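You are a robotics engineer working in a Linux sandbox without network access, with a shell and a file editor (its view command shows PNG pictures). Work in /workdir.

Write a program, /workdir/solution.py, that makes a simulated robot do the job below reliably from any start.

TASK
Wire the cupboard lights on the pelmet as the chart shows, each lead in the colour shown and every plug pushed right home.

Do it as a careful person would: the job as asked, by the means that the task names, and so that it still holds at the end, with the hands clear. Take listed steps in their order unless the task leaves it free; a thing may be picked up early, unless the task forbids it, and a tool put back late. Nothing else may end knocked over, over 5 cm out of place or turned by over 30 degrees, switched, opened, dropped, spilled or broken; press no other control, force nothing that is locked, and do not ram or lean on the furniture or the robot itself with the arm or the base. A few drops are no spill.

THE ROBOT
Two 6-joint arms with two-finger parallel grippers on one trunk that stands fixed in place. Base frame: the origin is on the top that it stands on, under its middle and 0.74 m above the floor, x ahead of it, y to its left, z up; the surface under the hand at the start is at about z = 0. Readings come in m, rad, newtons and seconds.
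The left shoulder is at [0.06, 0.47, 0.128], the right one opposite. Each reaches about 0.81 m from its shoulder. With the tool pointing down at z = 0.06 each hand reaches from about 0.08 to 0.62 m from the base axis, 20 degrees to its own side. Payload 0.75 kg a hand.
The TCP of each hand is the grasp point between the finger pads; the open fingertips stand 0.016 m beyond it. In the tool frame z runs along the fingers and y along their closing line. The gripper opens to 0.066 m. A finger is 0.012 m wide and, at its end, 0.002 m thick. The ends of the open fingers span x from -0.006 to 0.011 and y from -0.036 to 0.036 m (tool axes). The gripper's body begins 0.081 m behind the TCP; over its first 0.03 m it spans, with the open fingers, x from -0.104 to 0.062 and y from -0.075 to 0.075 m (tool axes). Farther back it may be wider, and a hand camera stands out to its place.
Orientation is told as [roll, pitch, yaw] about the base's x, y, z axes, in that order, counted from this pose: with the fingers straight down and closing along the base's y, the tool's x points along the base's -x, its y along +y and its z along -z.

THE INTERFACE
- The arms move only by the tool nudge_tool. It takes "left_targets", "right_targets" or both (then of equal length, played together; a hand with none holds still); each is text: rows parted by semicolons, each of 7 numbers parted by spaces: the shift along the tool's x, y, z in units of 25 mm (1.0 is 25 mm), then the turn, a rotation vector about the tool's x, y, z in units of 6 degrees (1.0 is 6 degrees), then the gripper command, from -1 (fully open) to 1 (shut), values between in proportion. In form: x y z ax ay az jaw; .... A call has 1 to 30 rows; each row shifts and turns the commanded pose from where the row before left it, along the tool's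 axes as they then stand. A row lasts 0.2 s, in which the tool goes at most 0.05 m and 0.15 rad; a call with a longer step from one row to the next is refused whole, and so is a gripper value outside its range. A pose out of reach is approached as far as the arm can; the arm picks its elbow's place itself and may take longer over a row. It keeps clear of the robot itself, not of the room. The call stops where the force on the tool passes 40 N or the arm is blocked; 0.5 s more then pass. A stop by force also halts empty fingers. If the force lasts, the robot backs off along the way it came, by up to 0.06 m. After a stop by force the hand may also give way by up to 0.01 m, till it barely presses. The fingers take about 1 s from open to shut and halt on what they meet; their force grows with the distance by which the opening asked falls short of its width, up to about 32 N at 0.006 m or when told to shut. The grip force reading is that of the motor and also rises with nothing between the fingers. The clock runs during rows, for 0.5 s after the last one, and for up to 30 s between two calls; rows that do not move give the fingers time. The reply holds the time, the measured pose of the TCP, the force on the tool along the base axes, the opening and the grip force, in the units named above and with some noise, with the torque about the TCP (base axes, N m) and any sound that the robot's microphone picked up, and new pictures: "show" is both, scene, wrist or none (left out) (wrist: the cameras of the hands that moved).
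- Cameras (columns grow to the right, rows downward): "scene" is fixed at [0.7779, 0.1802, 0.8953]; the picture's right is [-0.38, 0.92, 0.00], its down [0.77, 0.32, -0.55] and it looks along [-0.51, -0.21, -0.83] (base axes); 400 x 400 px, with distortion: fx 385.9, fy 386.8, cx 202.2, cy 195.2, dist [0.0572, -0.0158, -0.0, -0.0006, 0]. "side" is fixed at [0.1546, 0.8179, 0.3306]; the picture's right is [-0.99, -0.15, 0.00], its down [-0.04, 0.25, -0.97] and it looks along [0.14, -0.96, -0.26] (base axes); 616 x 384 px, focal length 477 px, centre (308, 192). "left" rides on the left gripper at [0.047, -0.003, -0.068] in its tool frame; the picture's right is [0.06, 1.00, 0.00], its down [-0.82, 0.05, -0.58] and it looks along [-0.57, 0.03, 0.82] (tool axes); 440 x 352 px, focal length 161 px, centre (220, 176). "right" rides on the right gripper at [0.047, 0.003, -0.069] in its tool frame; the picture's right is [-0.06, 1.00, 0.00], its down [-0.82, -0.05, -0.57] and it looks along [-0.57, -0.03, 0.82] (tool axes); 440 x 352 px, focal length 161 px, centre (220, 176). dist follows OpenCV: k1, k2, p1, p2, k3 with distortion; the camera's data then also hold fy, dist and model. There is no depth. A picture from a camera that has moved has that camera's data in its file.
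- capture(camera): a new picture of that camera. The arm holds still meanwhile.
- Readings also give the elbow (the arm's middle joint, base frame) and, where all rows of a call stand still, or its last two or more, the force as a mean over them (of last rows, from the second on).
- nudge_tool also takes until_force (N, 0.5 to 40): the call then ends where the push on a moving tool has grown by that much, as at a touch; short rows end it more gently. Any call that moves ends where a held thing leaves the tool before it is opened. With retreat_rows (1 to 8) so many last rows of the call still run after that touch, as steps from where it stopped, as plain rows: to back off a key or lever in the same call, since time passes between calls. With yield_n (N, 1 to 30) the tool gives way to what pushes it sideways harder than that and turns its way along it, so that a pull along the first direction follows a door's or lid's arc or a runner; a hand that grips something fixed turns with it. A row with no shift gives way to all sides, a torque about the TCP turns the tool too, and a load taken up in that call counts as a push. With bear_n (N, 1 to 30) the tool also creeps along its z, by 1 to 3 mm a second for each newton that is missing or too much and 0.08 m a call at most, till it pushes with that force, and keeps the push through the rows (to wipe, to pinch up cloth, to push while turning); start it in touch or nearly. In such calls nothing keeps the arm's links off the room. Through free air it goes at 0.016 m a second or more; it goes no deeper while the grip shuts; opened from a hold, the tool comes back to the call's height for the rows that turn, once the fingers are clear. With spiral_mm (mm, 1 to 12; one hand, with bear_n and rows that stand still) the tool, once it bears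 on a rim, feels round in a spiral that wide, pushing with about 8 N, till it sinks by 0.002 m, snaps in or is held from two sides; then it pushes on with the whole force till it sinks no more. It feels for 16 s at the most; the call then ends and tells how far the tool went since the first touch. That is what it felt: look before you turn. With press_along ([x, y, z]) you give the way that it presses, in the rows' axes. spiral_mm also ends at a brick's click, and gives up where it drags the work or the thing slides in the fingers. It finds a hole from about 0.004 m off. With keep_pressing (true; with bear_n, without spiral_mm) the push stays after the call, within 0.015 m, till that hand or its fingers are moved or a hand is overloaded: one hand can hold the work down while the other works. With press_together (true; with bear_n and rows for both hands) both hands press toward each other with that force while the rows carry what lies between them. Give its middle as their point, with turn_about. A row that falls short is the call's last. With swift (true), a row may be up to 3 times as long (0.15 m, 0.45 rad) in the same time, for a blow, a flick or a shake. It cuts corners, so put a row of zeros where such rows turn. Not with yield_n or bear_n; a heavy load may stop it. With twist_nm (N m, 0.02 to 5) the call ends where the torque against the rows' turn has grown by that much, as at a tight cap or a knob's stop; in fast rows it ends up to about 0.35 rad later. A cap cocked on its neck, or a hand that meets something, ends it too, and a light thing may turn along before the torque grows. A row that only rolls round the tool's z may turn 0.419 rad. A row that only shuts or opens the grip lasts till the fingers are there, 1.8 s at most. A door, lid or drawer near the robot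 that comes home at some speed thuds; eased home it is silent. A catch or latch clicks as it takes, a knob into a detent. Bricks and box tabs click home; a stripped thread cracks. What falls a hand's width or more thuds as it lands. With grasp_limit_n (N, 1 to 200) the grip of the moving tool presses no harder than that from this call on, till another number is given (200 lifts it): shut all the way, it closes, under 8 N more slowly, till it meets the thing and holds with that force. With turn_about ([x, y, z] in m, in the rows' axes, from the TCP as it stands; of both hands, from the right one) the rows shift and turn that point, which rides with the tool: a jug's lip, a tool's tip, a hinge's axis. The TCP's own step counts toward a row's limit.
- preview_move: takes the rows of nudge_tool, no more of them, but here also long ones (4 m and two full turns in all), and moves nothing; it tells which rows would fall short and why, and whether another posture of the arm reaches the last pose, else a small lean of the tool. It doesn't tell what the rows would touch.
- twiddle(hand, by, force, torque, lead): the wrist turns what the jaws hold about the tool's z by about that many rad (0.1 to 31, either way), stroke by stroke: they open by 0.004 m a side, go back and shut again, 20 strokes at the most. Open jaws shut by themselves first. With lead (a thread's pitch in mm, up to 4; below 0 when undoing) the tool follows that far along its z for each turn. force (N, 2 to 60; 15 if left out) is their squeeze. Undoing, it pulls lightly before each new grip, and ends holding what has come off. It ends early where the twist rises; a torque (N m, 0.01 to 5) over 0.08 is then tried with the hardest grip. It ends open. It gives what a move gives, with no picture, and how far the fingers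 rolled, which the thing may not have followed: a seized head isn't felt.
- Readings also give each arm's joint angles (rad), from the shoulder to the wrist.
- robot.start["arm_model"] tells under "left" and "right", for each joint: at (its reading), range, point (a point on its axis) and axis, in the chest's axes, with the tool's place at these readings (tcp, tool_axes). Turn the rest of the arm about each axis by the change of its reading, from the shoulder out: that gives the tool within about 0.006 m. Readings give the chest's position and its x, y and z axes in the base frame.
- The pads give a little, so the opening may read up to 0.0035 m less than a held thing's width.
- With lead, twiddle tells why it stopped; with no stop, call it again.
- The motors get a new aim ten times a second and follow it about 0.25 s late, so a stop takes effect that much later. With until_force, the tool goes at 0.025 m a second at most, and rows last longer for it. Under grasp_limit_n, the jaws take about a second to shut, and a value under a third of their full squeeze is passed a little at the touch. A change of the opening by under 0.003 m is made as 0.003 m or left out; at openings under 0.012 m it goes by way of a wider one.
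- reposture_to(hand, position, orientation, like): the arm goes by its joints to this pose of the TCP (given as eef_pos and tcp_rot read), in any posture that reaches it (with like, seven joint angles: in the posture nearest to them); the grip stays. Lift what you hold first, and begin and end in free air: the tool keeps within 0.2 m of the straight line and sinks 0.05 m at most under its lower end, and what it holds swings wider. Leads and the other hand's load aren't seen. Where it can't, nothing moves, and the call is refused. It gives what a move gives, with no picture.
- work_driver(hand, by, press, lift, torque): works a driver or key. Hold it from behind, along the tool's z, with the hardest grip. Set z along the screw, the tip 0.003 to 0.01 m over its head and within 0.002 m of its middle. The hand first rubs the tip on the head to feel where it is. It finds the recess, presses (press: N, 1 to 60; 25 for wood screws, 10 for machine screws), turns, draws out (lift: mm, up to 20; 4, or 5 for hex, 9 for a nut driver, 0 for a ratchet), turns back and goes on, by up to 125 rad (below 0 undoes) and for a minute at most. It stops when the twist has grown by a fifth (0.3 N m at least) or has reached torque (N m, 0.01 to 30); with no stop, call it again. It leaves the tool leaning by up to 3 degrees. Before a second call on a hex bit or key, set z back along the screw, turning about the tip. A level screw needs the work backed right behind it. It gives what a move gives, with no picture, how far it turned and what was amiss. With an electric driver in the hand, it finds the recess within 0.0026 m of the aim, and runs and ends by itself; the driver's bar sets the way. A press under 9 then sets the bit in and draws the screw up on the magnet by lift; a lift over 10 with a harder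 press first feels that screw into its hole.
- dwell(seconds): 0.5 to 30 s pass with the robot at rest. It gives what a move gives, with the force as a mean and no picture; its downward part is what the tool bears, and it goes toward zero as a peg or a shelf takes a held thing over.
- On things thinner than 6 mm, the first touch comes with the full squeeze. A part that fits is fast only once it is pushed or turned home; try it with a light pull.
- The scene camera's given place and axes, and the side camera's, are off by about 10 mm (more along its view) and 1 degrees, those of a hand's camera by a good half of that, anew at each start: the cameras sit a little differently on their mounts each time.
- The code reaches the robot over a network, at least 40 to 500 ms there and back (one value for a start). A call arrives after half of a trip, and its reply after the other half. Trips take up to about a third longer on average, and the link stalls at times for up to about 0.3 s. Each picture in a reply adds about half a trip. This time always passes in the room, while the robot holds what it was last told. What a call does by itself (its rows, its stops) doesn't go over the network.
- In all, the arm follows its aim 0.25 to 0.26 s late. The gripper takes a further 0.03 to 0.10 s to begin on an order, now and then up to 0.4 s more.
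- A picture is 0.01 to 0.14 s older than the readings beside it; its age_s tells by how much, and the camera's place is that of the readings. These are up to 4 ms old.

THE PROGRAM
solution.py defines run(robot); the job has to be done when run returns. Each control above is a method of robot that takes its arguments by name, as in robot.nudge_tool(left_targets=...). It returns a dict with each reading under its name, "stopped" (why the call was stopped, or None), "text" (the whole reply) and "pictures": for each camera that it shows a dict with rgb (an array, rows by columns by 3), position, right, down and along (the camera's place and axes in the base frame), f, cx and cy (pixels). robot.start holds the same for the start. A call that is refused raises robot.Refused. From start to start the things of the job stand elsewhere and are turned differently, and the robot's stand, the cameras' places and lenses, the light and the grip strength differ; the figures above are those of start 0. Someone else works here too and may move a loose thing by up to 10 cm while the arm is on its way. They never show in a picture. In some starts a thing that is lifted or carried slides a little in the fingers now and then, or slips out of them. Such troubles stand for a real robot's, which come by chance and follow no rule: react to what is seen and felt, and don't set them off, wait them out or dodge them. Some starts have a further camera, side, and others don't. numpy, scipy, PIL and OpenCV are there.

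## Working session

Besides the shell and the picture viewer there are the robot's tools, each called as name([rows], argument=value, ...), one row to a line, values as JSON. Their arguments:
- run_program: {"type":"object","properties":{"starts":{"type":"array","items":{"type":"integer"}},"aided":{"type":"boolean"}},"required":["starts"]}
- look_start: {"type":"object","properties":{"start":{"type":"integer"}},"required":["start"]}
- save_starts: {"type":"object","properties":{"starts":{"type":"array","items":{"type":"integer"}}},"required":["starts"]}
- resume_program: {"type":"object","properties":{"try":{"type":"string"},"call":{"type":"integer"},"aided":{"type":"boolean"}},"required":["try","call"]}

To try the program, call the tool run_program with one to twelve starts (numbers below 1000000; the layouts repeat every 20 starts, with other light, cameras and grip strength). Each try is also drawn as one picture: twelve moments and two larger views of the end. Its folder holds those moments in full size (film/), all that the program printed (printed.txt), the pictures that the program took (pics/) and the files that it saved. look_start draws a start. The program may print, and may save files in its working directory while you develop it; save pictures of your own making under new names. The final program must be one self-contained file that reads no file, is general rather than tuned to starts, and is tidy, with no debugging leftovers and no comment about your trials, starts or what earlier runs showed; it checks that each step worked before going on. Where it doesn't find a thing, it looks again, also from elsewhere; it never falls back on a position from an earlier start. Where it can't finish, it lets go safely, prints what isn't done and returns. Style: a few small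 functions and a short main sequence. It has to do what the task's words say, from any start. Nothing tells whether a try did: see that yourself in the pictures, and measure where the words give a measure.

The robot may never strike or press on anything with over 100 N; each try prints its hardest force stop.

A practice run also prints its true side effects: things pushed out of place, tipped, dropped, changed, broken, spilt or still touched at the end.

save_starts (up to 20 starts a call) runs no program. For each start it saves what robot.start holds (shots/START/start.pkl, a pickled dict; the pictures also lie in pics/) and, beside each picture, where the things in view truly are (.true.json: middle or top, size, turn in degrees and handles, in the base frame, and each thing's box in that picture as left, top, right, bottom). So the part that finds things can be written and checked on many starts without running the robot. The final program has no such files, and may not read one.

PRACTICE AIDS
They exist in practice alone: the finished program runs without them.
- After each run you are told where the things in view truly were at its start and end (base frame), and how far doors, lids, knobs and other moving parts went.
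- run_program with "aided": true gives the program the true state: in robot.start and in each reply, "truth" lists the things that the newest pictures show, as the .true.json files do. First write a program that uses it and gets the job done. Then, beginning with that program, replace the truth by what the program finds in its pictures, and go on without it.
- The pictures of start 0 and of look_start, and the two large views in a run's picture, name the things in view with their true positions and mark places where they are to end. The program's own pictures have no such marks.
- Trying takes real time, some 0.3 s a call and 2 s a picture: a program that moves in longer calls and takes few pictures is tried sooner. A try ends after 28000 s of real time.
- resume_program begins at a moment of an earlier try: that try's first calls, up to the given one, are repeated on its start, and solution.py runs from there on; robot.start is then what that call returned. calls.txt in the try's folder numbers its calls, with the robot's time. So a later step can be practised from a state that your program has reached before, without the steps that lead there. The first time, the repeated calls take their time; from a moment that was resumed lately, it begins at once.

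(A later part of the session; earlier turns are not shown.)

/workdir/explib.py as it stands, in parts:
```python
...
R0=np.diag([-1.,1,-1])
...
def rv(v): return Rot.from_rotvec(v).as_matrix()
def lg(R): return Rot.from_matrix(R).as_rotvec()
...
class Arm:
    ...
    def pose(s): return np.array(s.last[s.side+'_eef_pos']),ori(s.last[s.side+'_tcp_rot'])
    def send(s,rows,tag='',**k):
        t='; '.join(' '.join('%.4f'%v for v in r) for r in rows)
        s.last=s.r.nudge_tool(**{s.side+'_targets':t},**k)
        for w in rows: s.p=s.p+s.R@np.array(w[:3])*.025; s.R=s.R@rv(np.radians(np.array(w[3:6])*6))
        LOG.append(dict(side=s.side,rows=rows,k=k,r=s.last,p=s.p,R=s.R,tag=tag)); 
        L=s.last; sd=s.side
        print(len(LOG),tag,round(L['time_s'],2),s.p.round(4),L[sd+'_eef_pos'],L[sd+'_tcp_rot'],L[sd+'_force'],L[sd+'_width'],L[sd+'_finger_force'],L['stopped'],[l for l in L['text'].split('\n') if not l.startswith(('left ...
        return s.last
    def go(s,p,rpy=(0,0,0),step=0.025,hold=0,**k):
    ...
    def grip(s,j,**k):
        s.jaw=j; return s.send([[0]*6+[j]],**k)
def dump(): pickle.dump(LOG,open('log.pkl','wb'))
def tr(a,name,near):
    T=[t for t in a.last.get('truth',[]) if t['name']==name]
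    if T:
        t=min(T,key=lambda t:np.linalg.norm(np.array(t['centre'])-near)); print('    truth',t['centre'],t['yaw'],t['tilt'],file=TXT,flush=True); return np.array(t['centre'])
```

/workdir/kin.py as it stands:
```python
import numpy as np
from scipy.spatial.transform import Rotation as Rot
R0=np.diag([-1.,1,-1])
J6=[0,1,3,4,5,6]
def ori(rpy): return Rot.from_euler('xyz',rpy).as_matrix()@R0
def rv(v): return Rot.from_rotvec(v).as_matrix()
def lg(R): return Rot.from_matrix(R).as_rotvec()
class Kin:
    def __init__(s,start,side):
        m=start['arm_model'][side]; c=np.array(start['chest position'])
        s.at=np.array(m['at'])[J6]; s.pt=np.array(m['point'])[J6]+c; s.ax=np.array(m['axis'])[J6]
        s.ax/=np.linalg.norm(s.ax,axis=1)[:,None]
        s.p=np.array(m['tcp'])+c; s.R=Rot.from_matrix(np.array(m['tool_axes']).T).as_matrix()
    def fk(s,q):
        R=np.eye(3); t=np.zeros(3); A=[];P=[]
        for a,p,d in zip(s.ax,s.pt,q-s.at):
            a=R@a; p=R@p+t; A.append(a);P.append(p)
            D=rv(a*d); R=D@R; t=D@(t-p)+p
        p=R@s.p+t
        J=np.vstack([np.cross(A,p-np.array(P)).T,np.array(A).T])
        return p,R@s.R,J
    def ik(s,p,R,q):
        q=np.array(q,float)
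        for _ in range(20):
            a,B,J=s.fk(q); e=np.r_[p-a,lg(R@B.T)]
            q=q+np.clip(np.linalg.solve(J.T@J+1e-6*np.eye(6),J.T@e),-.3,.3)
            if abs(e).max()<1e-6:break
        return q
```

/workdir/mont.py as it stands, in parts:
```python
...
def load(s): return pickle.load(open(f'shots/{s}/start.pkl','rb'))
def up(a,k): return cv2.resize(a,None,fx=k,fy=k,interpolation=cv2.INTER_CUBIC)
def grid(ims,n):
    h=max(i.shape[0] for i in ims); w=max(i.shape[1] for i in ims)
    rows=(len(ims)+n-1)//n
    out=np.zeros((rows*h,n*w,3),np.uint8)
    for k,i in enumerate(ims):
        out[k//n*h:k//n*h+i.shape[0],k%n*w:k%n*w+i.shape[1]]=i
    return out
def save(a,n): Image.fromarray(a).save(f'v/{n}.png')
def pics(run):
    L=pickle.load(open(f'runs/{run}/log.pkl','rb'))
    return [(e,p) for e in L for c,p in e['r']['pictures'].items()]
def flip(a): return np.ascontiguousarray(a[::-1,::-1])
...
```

View /workdir/v/a.png

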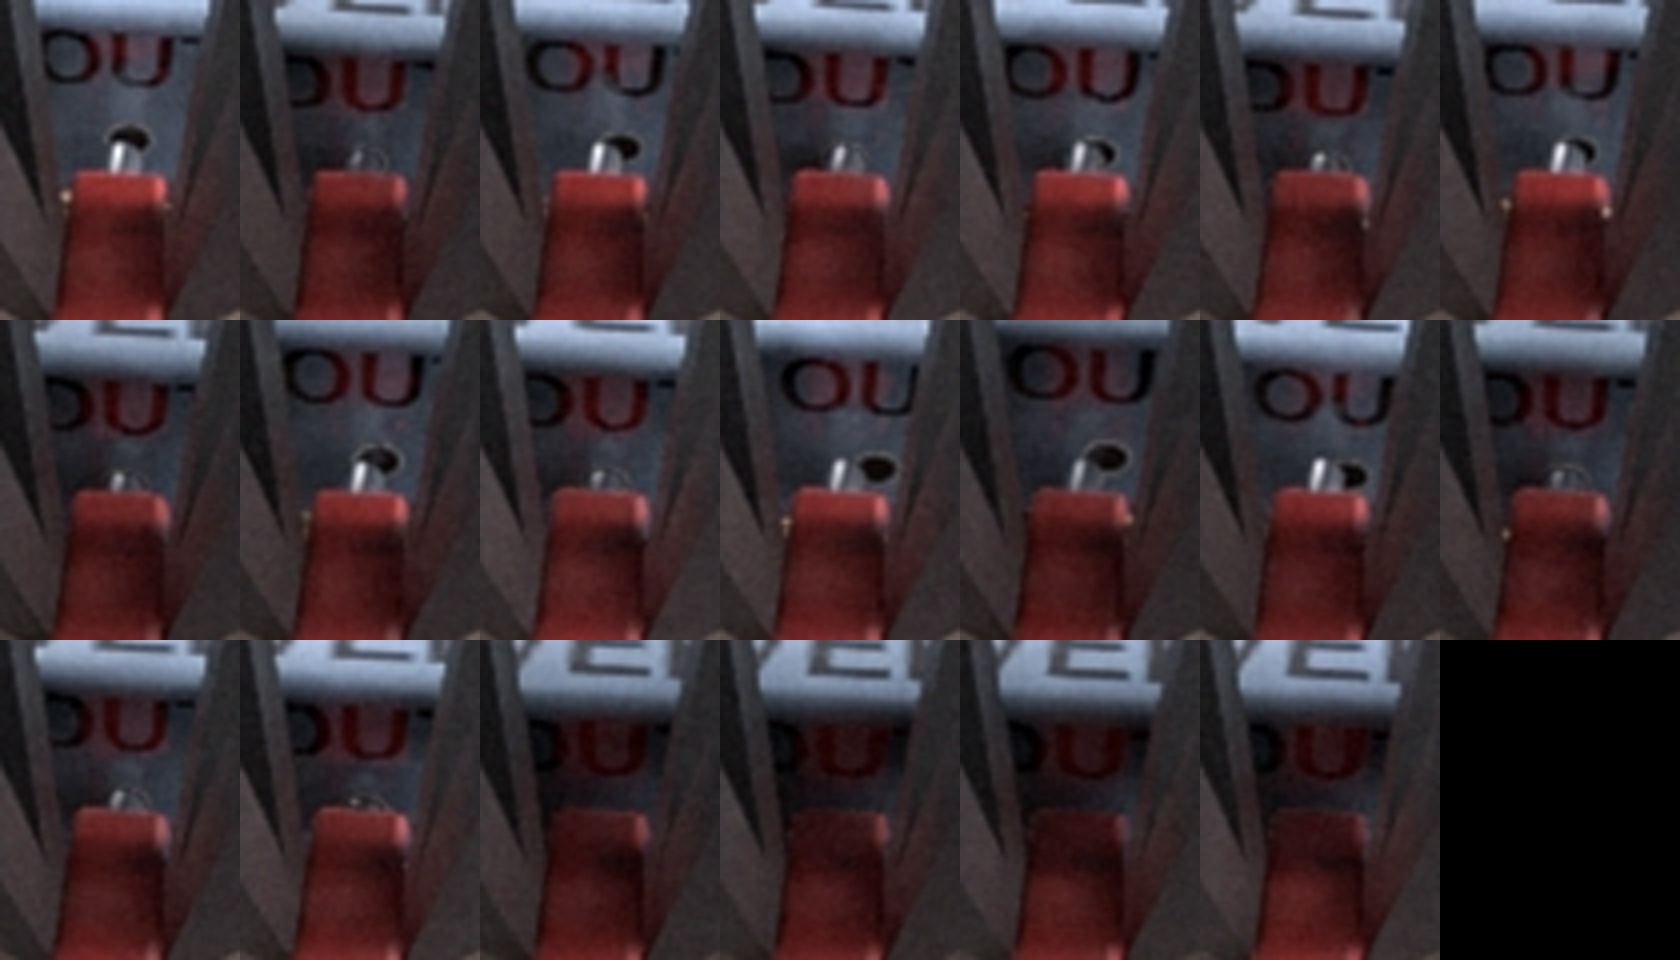

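```bash
cd /workdir; python3 - <<'E'
s=open('explib.py').read()
k=open('kin.py').read()
s+=k[k.index('class Kin'):]+'J6=[0,1,3,4,5,6]\n'
s+='''
def hand_rot(yaw,pitch,roll): return rv([0,0,yaw])@rv([roll,0,0])@rv([0,-pitch,0])@R0
def path(a,poses,**k):
    rows=[];p,R=a.p,a.R
    for p1,R1 in poses:
        rows.append([*(R.T@(p1-p)/0.025),*(np.degrees(lg(R.T@R1))/6),a.jaw]); p,R=p1,R1
    return a.send(rows,**k)
KP=np.array([50,300,330,100,140,10.])
'''
open('explib.py','w').write(s)
E
cat explib.py > solution.py; cat >> solution.py <<'E'
def run(robot):
    b=Arm(robot,'right'); b.go([0.25,-0.3,0.22])
    a=Arm(robot,'left'); K=Kin(robot.start,'left')
    a.jaw=0.0
    G=np.array([0.0025,0,0.009]); P=np.radians(20)
    R=hand_rot(np.radians(5),P,0); c=np.array([0.349-0.002,-0.009,0.0065])
    a.go(c-R@G+[0,0,0.04],R,show='wrist',hold=1)
    a.go(c-R@G+[0,0,0.015],R,show='wrist',hold=1)
    a.go(c-R@G-[0,0,0.012],R,step=0.003,show='wrist',hold=1)
    a.grip(1,show='wrist'); tr(a,'white plug',c)
    a.go(c-R@G+[0,0,0.05],R,show='wrist'); tr(a,'white plug',c)
    R=hand_rot(0,P,np.radians(-20))
    c=np.array([0.441-0.03,-0.003,0.034])
    a.go(c-R@G,R,show='wrist',hold=1); tr(a,'white plug',c)
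    for i in range(3):
        c=c+[0.008,0,0]
        a.go(c-R@G,R,show='wrist',hold=1,step=0.003); tr(a,'white plug',c)
    dump()
E
```

```text
(no output)
```

run_program(starts=[0], aided=true)

```text
start 0: the program ran to its end; ended at 22 s after 10 calls; force stops 0; side effects: lights white a is still touched; picture: runs/007_start0/film.png
truly, at the start (base frame, m): red lead middle [0.195, 0.293, 0.003]; red plug middle [0.311, 0.334, 0.007], turned -80.0 degrees; red plug middle [0.309, 0.275, 0.007], turned -82.0 degrees; blue lead middle [0.262, 0.228, 0.003]; blue plug middle [0.384, 0.231, 0.007], turned -101.0 degrees; blue plug middle [0.371, 0.177, 0.007], turned -101.0 degrees; red lead middle [0.264, 0.062, 0.003]; red plug middle [0.365, 0.125, 0.007], turned -71.0 degrees; red plug middle [0.383, 0.072, 0.007], turned -71.0 degrees; white lead middle [0.234, -0.048, 0.003]; white plug middle [0.349, -0.009, 0.007], turned -85.0 degrees; white plug middle [0.354, -0.065, 0.007], turned -85.0 degrees; white lead middle [0.277, -0.177, 0.004]; white plug middle [0.394, -0.156, 0.007], turned -92.0 degrees; white plug middle [0.394, -0.211, 0.007], turned -98.0 degrees; blue lead middle [0.243, -0.233, 0.003]
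truly, at the end (base frame, m): red lead middle [0.195, 0.293, 0.003]; red plug middle [0.311, 0.334, 0.007], turned -80.0 degrees; red plug middle [0.309, 0.275, 0.007], turned -82.0 degrees; blue lead middle [0.262, 0.228, 0.003]; blue plug middle [0.384, 0.231, 0.007], turned -101.0 degrees; blue plug middle [0.371, 0.177, 0.007], turned -101.0 degrees; red lead middle [0.264, 0.063, 0.003]; red plug middle [0.365, 0.125, 0.007], turned -71.0 degrees; red plug middle [0.383, 0.072, 0.007], turned -71.0 degrees; white lead middle [0.283, -0.023, 0.009]; white plug middle [0.435, 0.0, 0.034], turned -91.0 degrees; white plug middle [0.354, -0.065, 0.007], turned -82.0 degrees; white lead middle [0.277, -0.177, 0.004]; white plug middle [0.394, -0.156, 0.007], turned -92.0 degrees; white plug middle [0.394, -0.211, 0.007], turned -98.0 degrees; blue lead middle [0.243, -0.233, 0.003]
```

```bash
cd /workdir; cat runs/007_start0/log.txt | cut -c1-230; python3 -c "
from mont import *
ps=[(e,p) for e,p in pics('007_start0') if p['f']<170]
save(grid([up(flip(p['rgb'])[40:260,130:310],2.6) for e,p in ps[1:]],4),'a')
"
```

```text
1  2.2 [ 0.25 -0.3   0.22] [0.2531, -0.2994, 0.2207] [0.0, 0.003, -0.001] [4.1, 3.7, 3.2] 0.066 0.0 None []
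2  5.1 [ 0.3463 -0.0091  0.0558] [0.3446, -0.0076, 0.0585] [0.009, -0.347, 0.087] [-4.8, 10.1, 0.3] 0.0329 0.1 None []
3  6.8 [ 0.3463 -0.0091  0.0308] [0.346, -0.0105, 0.0368] [-0.005, -0.352, 0.093] [0.2, -1.4, 2.0] 0.0329 0.1 None []
4  10.2 [ 0.3463 -0.0091  0.0038] [0.3458, -0.0112, 0.0192] [-0.007, -0.356, 0.085] [-4.5, 3.4, 14.9] 0.0315 0.0 None []
5  12.0 [ 0.3463 -0.0091  0.0038] [0.3461, -0.013, 0.0195] [-0.014, -0.363, 0.088] [-4.0, 6.2, 11.7] 0.0117 32.1 None []
    truth [0.348, -0.008, 0.007] -87.0 90
6  13.8 [ 0.3463 -0.0091  0.0658] [0.345, -0.0076, 0.0501] [0.031, -0.344, 0.077] [0.5, -0.1, -4.7] 0.0117 31.5 None []
    truth [0.347, -0.002, 0.037] -87.0 89
7  15.8 [4.103e-01 2.000e-04 4.280e-02] [0.4109, 0.0014, 0.0296] [-0.349, -0.319, 0.122] [7.5, -10.7, -2.6] 0.0117 31.9 None []
    truth [0.415, 0.002, 0.018] -90.0 90
8  17.7 [4.183e-01 2.000e-04 4.280e-02] [0.4157, 0.0021, 0.0335] [-0.353, -0.319, 0.12] [-2.9, 3.0, -3.0] 0.0117 31.9 None []
    truth [0.42, 0.003, 0.022] -91.0 90
9  19.7 [4.263e-01 2.000e-04 4.280e-02] [0.4242, -0.0002, 0.0439] [-0.368, -0.327, 0.124] [-5.5, 7.0, -1.0] 0.0117 32.1 None []
    truth [0.428, 0.001, 0.033] -91.0 90
10  21.7 [4.343e-01 2.000e-04 4.280e-02] [0.431, -0.0004, 0.0451] [-0.37, -0.327, 0.124] [-6.9, 7.6, -0.2] 0.0117 32.2 None []
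    truth [0.435, 0.0, 0.034] -91.0 90
```

View /workdir/v/a.png

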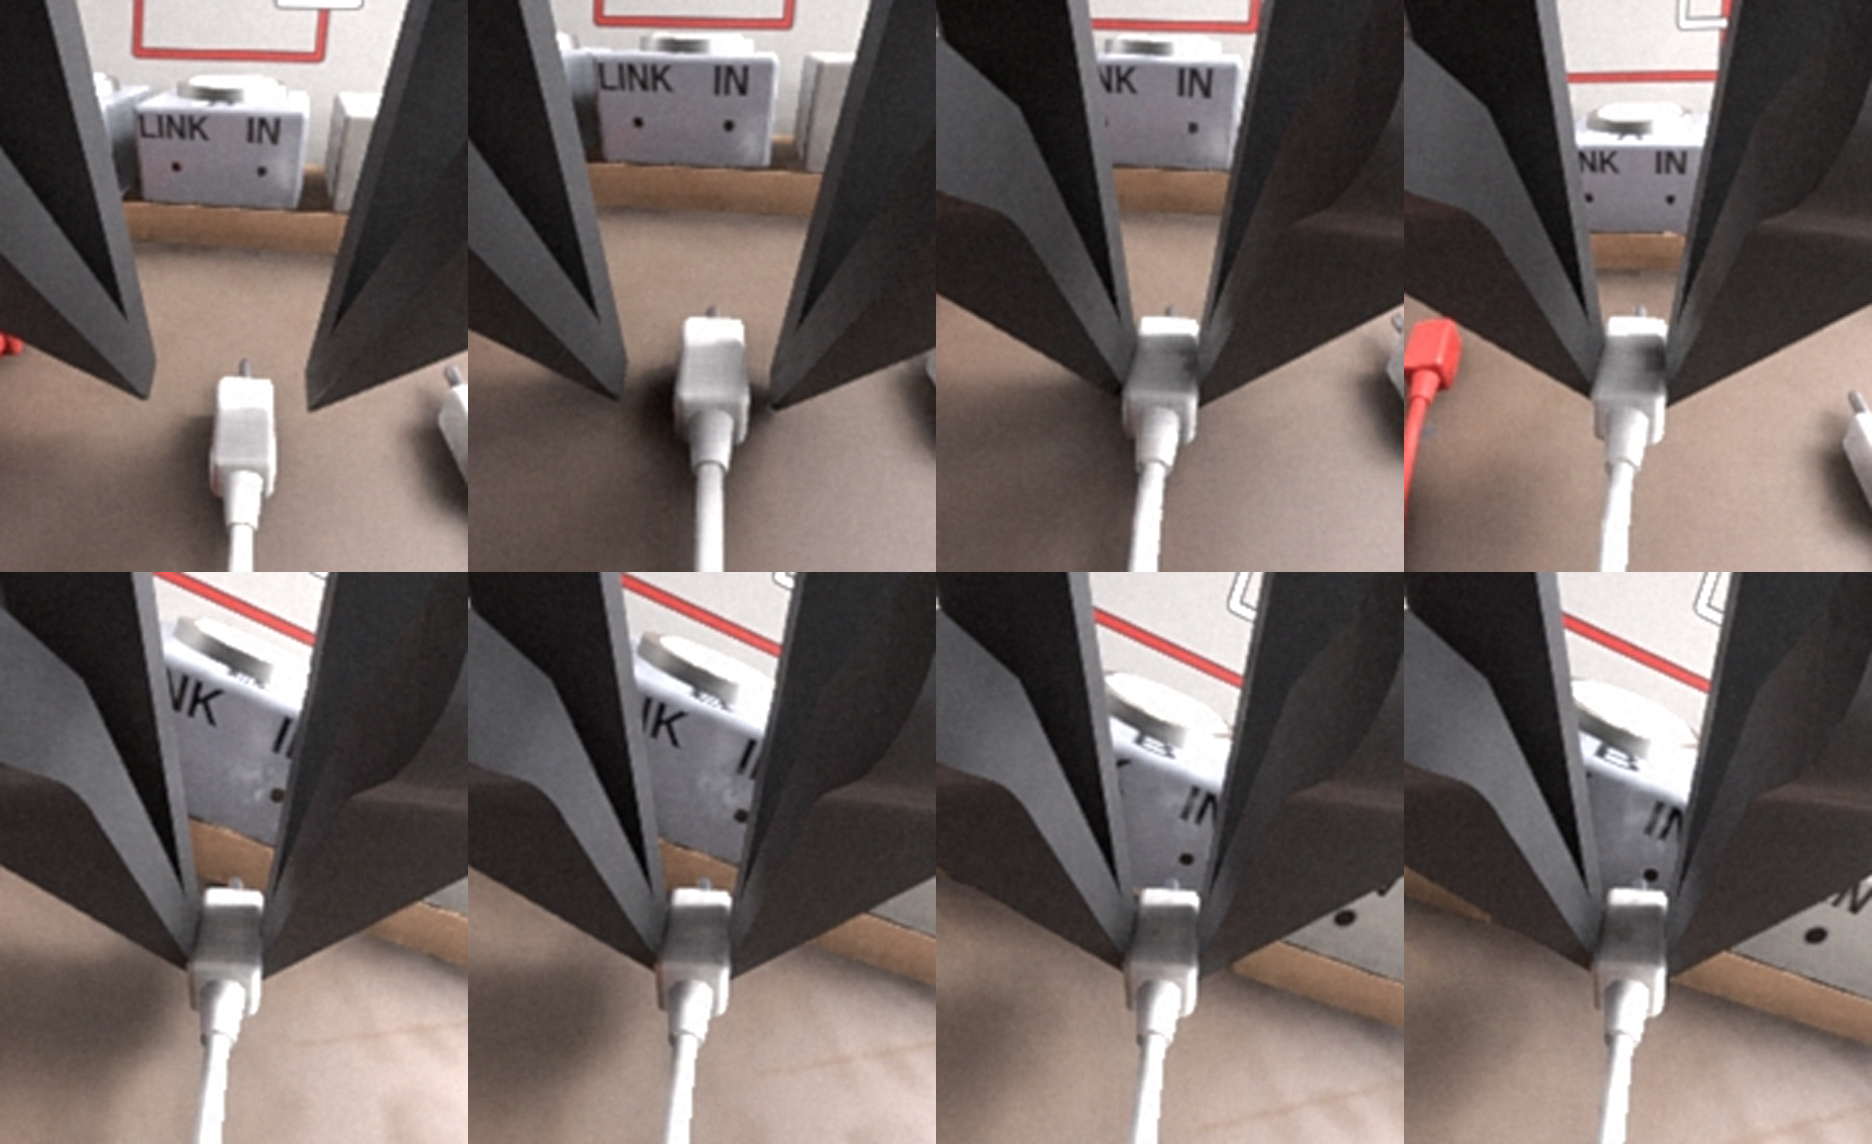

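```bash
cd /workdir; cat explib.py > solution.py; cat >> solution.py <<'E'
def run(robot):
    a=Arm(robot,'left'); K=Kin(pickle.load(open('/workdir/shots/0/start.pkl','rb')),'left')
    a.jaw=1
    G=np.array([0.0025,0,0.009]); P=np.radians(20)
    R=hand_rot(0,P,np.radians(-20))
    c=np.array([0.441-0.03+0.024,-0.003,0.034]); a.p=c-R@G; a.R=R
    for i in range(4):
        c=c+[0.003,-0.0004,0]
        a.go(c-R@G,R,show='wrist',hold=1,step=0.0015); tr(a,'white plug',c)
    q=np.array(a.last['left_joint angles'])[J6]
    qc=K.ik(a.p,a.R,q); J=K.fk(q)[2]
    tip=R@G+[0.02,0,0]
    F0=0
    for F in (2,4,7,10,14,18,22):
        poses=[]
        for t in np.linspace(F0,F,4)[1:]:
            f=np.array([t,0,0]); W=np.r_[f,np.cross(tip,f)]
            poses.append(K.fk(qc+J.T@W/KP)[:2])
        F0=F
        path(a,poses,show='wrist',tag=f'F={F}'); tr(a,'white plug',c)
        if a.last['stopped']: break
    dump()
E
```

```text
(no output)
```

resume_program(try="007_start0", call=10, aided=true)

```text
start 0: the program ran to its end; ended at 40 s after 10 calls; force stops 0; side effects: lights white a is still touched; picture: runs/008_start0/film.png
truly, at the start (base frame, m): red lead middle [0.195, 0.293, 0.003]; red plug middle [0.311, 0.334, 0.007], turned -80.0 degrees; red plug middle [0.309, 0.275, 0.007], turned -82.0 degrees; blue lead middle [0.262, 0.228, 0.003]; blue plug middle [0.384, 0.231, 0.007], turned -101.0 degrees; blue plug middle [0.371, 0.177, 0.007], turned -101.0 degrees; red lead middle [0.264, 0.062, 0.003]; red plug middle [0.365, 0.125, 0.007], turned -71.0 degrees; red plug middle [0.383, 0.072, 0.007], turned -71.0 degrees; white lead middle [0.234, -0.048, 0.003]; white plug middle [0.349, -0.009, 0.007], turned -85.0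 degrees; white plug middle [0.354, -0.065, 0.007], turned -85.0 degrees; white lead middle [0.277, -0.177, 0.004]; white plug middle [0.394, -0.156, 0.007], turned -92.0 degrees; white plug middle [0.394, -0.211, 0.007], turned -98.0 degrees; blue lead middle [0.243, -0.233, 0.003]
truly, at the end (base frame, m): red lead middle [0.195, 0.293, 0.003]; red plug middle [0.311, 0.334, 0.007], turned -80.0 degrees; red plug middle [0.309, 0.275, 0.007], turned -82.0 degrees; blue lead middle [0.262, 0.228, 0.003]; blue plug middle [0.384, 0.231, 0.007], turned -101.0 degrees; blue plug middle [0.371, 0.177, 0.007], turned -101.0 degrees; red lead middle [0.264, 0.063, 0.003]; red plug middle [0.365, 0.125, 0.007], turned -71.0 degrees; red plug middle [0.383, 0.072, 0.007], turned -71.0 degrees; white lead middle [0.294, -0.021, 0.009]; white plug middle [0.45, -0.002, 0.034], turned -91.0 degrees; white plug middle [0.355, -0.066, 0.007], turned -79.0 degrees; white lead middle [0.277, -0.177, 0.004]; white plug middle [0.394, -0.156, 0.007], turned -92.0 degrees; white plug middle [0.394, -0.211, 0.007], turned -98.0 degrees; blue lead middle [0.243, -0.233, 0.003]
```

```bash
cd /workdir; cat runs/008_start0/log.txt | cut -c1-330; python3 -c "
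from mont import *
ps=[(e,p) for e,p in pics('008_start0') if p['f']<170]
save(grid([up(flip(p['rgb'])[110:210,180:260],3.5) for e,p in ps],6),'a')
"
```

```text
1  23.7 [ 4.373e-01 -2.000e-04  4.280e-02] [0.4344, -0.0014, 0.0454] [-0.37, -0.326, 0.124] [-7.0, 8.6, 1.0] 0.0117 32.6 None []
    truth [0.438, -0.001, 0.034] -91.0 90
2  25.6 [ 0.4403 -0.0006  0.0428] [0.4361, -0.0016, 0.044] [-0.368, -0.325, 0.122] [-5.6, 7.2, -0.4] 0.0117 31.6 None []
    truth [0.44, -0.001, 0.033] -91.0 90
3  27.6 [ 0.4433 -0.001   0.0428] [0.4374, -0.0024, 0.0445] [-0.37, -0.327, 0.121] [-8.1, 8.8, 0.1] 0.0117 32.2 None []
    truth [0.441, -0.002, 0.033] -91.0 90
4  29.6 [ 0.4463 -0.0014  0.0428] [0.4396, -0.003, 0.0449] [-0.37, -0.325, 0.121] [-9.1, 11.0, 3.2] 0.0117 32.1 None []
    truth [0.444, -0.002, 0.034] -91.0 90
5 F=2 31.4 [0.4558 0.0057 0.0435] [0.4419, -0.0028, 0.0451] [-0.372, -0.323, 0.117] [-9.5, 8.1, 2.1] 0.0117 31.5 None []
    truth [0.446, -0.002, 0.034] -91.0 90
6 F=4 33.1 [0.4651 0.0131 0.0443] [0.4428, -0.0025, 0.0452] [-0.375, -0.323, 0.119] [-6.6, 0.7, -0.1] 0.0117 31.9 None []
    truth [0.447, -0.002, 0.034] -91.0 90
7 F=7 34.9 [0.4789 0.0245 0.0455] [0.4433, -0.0025, 0.045] [-0.375, -0.325, 0.117] [-10.1, 0.0, -1.4] 0.0117 31.9 None []
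    truth [0.447, -0.002, 0.034] -92.0 90
8 F=10 36.6 [0.4924 0.0363 0.0467] [0.4443, -0.0024, 0.045] [-0.377, -0.321, 0.119] [-14.0, 0.4, -2.7] 0.0117 31.9 None []
    truth [0.448, -0.002, 0.034] -91.0 90
9 F=14 38.4 [0.5098 0.0526 0.0483] [0.4454, -0.0025, 0.0452] [-0.379, -0.319, 0.124] [-16.4, -3.8, -0.7] 0.0117 32.2 None []
    truth [0.45, -0.002, 0.034] -91.0 90
10 F=18 40.1 [0.5266 0.0697 0.0499] [0.446, -0.0028, 0.045] [-0.379, -0.321, 0.126] [3.4, -2.7, -0.5] 0.0117 32.3 stopped in row 3 (left hand): the arm was blocked; the commanded pose is now the measured one ['stops so far: 1', 'stopped in row 3 (left hand): the arm was blocked; the commanded pose is now the measured one']
    truth [0.45, -0.002, 0.034] -91.0 90
```

View /workdir/v/a.png

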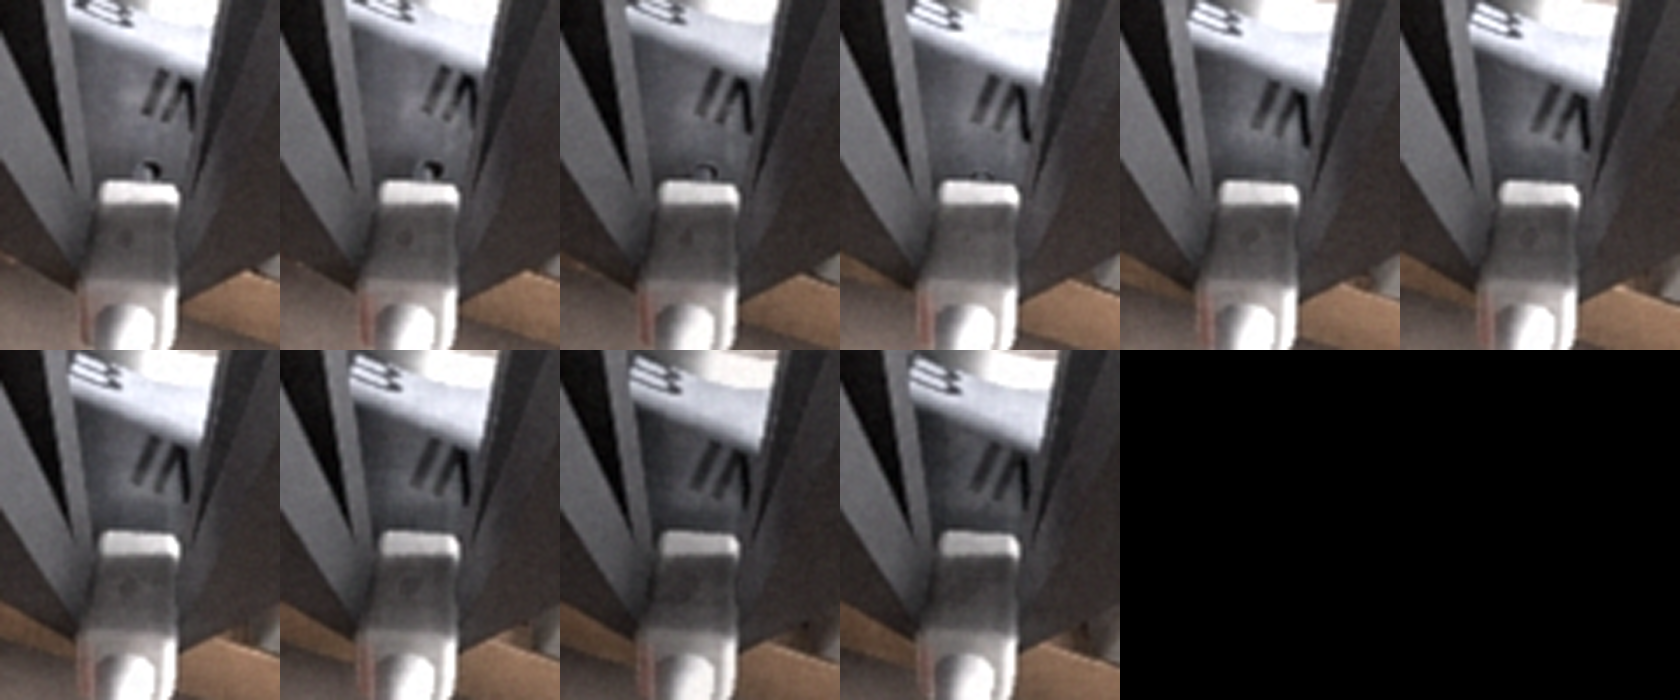

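```bash
cd /workdir; cat explib.py > solution.py; cat >> solution.py <<'E'
def run(robot):
    a=Arm(robot,'left'); K=Kin(pickle.load(open('/workdir/shots/0/start.pkl','rb')),'left')
    a.jaw=1
    e=pickle.load(open('/workdir/runs/008_start0/log.pkl','rb'))[7]; a.p=e['p'];a.R=e['R']
    c=np.array([0.45,0,0.034])
    for i in range(8):
        a.go(a.p+[0.004,0,0],a.R,show='wrist',step=0.002); tr(a,'white plug',c)
        if a.last['stopped']: break
    a.p,a.R=a.pose() if a.last['stopped'] else (a.p,a.R)
    a.go(*a.pose(),hold=1)
    a.grip(0.2,show='wrist'); tr(a,'white plug',c)
    a.go(a.p-a.R[:,2]*0.04,a.R,show='wrist'); tr(a,'white plug',c)
    a.jaw=-1
    a.go([0.445,0.0,0.07],hand_rot(0,0,-0.4),show='wrist',hold=1); tr(a,'white plug',c)
    a.go([0.455,0.02,0.075],hand_rot(0,-0.2,-0.55),show='wrist',hold=1); tr(a,'white plug',c)
    a.go([0.45,0.02,0.07],hand_rot(-1.2,0.2,0),show='wrist',hold=1); tr(a,'white plug',c)
    dump()
E
```

```text
(no output)
```

resume_program(try="008_start0", call=18, aided=true)

```text
start 0: the program ran to its end; ended at 58 s after 11 calls; force stops 2, the hardest at 42 N; side effects: none; picture: runs/009_start0/film.png
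truly, at the start (base frame, m): red lead middle [0.195, 0.293, 0.003]; red plug middle [0.311, 0.334, 0.007], turned -80.0 degrees; red plug middle [0.309, 0.275, 0.007], turned -82.0 degrees; blue lead middle [0.262, 0.228, 0.003]; blue plug middle [0.384, 0.231, 0.007], turned -101.0 degrees; blue plug middle [0.371, 0.177, 0.007], turned -101.0 degrees; red lead middle [0.264, 0.062, 0.003]; red plug middle [0.365, 0.125, 0.007], turned -71.0 degrees; red plug middle [0.383, 0.072, 0.007], turned -71.0 degrees; white lead middle [0.234, -0.048, 0.003]; white plug middle [0.349, -0.009, 0.007], turned -85.0 degrees; white plug middle [0.354, -0.065, 0.007], turned -85.0 degrees; white lead middle [0.277, -0.177, 0.004]; white plug middle [0.394, -0.156, 0.007], turned -92.0 degrees; white plug middle [0.394, -0.211, 0.007], turned -98.0 degrees; blue lead middle [0.243, -0.233, 0.003]
truly, at the end (base frame, m): red lead middle [0.195, 0.293, 0.003]; red plug middle [0.311, 0.334, 0.007], turned -80.0 degrees; red plug middle [0.309, 0.275, 0.007], turned -82.0 degrees; blue lead middle [0.262, 0.228, 0.003]; blue plug middle [0.384, 0.231, 0.007], turned -101.0 degrees; blue plug middle [0.371, 0.177, 0.007], turned -101.0 degrees; red lead middle [0.264, 0.063, 0.003]; red plug middle [0.365, 0.125, 0.007], turned -71.0 degrees; red plug middle [0.383, 0.072, 0.007], turned -71.0 degrees; white lead middle [0.296, -0.02, 0.009]; white plug middle [0.454, -0.003, 0.034], turned -90.0 degrees; white plug middle [0.355, -0.066, 0.007], turned -78.0 degrees; white lead middle [0.277, -0.177, 0.004]; white plug middle [0.394, -0.156, 0.007], turned -92.0 degrees; white plug middle [0.394, -0.211, 0.007], turned -98.0 degrees; blue lead middle [0.243, -0.233, 0.003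]
```

```bash
cd /workdir; cat runs/009_start0/log.txt | cut -c1-230; python3 -c "
from mont import *
ps=[(e,p) for e,p in pics('009_start0') if p['f']<170]
save(grid([up(flip(p['rgb'])[100:280,130:310],3.2) for e,p in ps[-5:]],3),'a')
"
```

```text
1  38.4 [0.4964 0.0363 0.0467] [0.4458, -0.0026, 0.0451] [-0.375, -0.319, 0.123] [-19.7, 7.4, 1.7] 0.0117 32.2 None []
    truth [0.45, -0.002, 0.034] -91.0 90
2  40.2 [0.5004 0.0363 0.0467] [0.4498, -0.0027, 0.0451] [-0.375, -0.32, 0.125] [-21.4, 8.9, 2.0] 0.0117 31.8 None ['heard: snap']
    truth [0.454, -0.002, 0.034] -91.0 90
3  42.0 [0.5044 0.0363 0.0467] [0.4501, -0.003, 0.045] [-0.37, -0.311, 0.129] [-27.4, 14.9, 5.6] 0.0117 32.2 None []
    truth [0.454, -0.003, 0.034] -90.0 90
4  43.8 [0.5084 0.0363 0.0467] [0.4504, -0.003, 0.0448] [-0.363, -0.304, 0.124] [-31.5, 19.8, 8.1] 0.012 32.7 None []
    truth [0.454, -0.003, 0.034] -90.0 90
5  45.3 [0.5124 0.0363 0.0467] [0.4507, -0.0033, 0.0447] [-0.358, -0.3, 0.123] [1.4, -1.1, 3.4] 0.012 31.5 stopped in row 3 (left hand): the force on the tool passed its limit at 40 N (the readings are from after the stop); the co
    truth [0.454, -0.003, 0.034] -90.0 90
6  46.9 [ 0.4507 -0.0033  0.0447] [0.4507, -0.0033, 0.0447] [-0.358, -0.3, 0.123] [2.7, -3.1, 2.4] 0.012 31.8 None ['stops so far: 1, the hardest at 40 N']
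7  48.2 [ 0.4507 -0.0033  0.0447] [0.4507, -0.0033, 0.0447] [-0.358, -0.3, 0.123] [1.5, -0.5, 0.7] 0.0269 0.0 None ['stops so far: 1, the hardest at 40 N']
    truth [0.454, -0.003, 0.034] -90.0 90
8  49.8 [0.438  0.0093 0.0805] [0.4389, 0.0104, 0.0715] [-0.353, -0.297, 0.124] [7.9, -9.3, -2.1] 0.0269 0.1 None ['stops so far: 1, the hardest at 40 N']
    truth [0.454, -0.003, 0.034] -90.0 90
9  51.8 [0.445 0.    0.07 ] [0.4435, 0.0027, 0.0732] [-0.401, -0.007, -0.003] [-8.8, 9.7, -1.2] 0.0658 0.0 None ['stops so far: 1, the hardest at 40 N']
    truth [0.454, -0.003, 0.034] -90.0 90
10  53.7 [0.455 0.02  0.075] [0.4548, 0.0212, 0.0773] [-0.562, 0.166, -0.1] [-10.7, 8.5, -0.5] 0.0658 0.1 None ['stops so far: 1, the hardest at 40 N']
    truth [0.454, -0.003, 0.034] -90.0 90
11  57.3 [0.45 0.02 0.07] [0.4327, 0.0227, 0.0705] [-0.087, -0.136, -1.017] [-1.9, 2.9, -0.9] 0.0658 0.0 stopped in row 12 (left hand): the force on the tool passed its limit at 42 N (the readings are from after the stop); the com
    truth [0.454, -0.003, 0.034] -90.0 90
```

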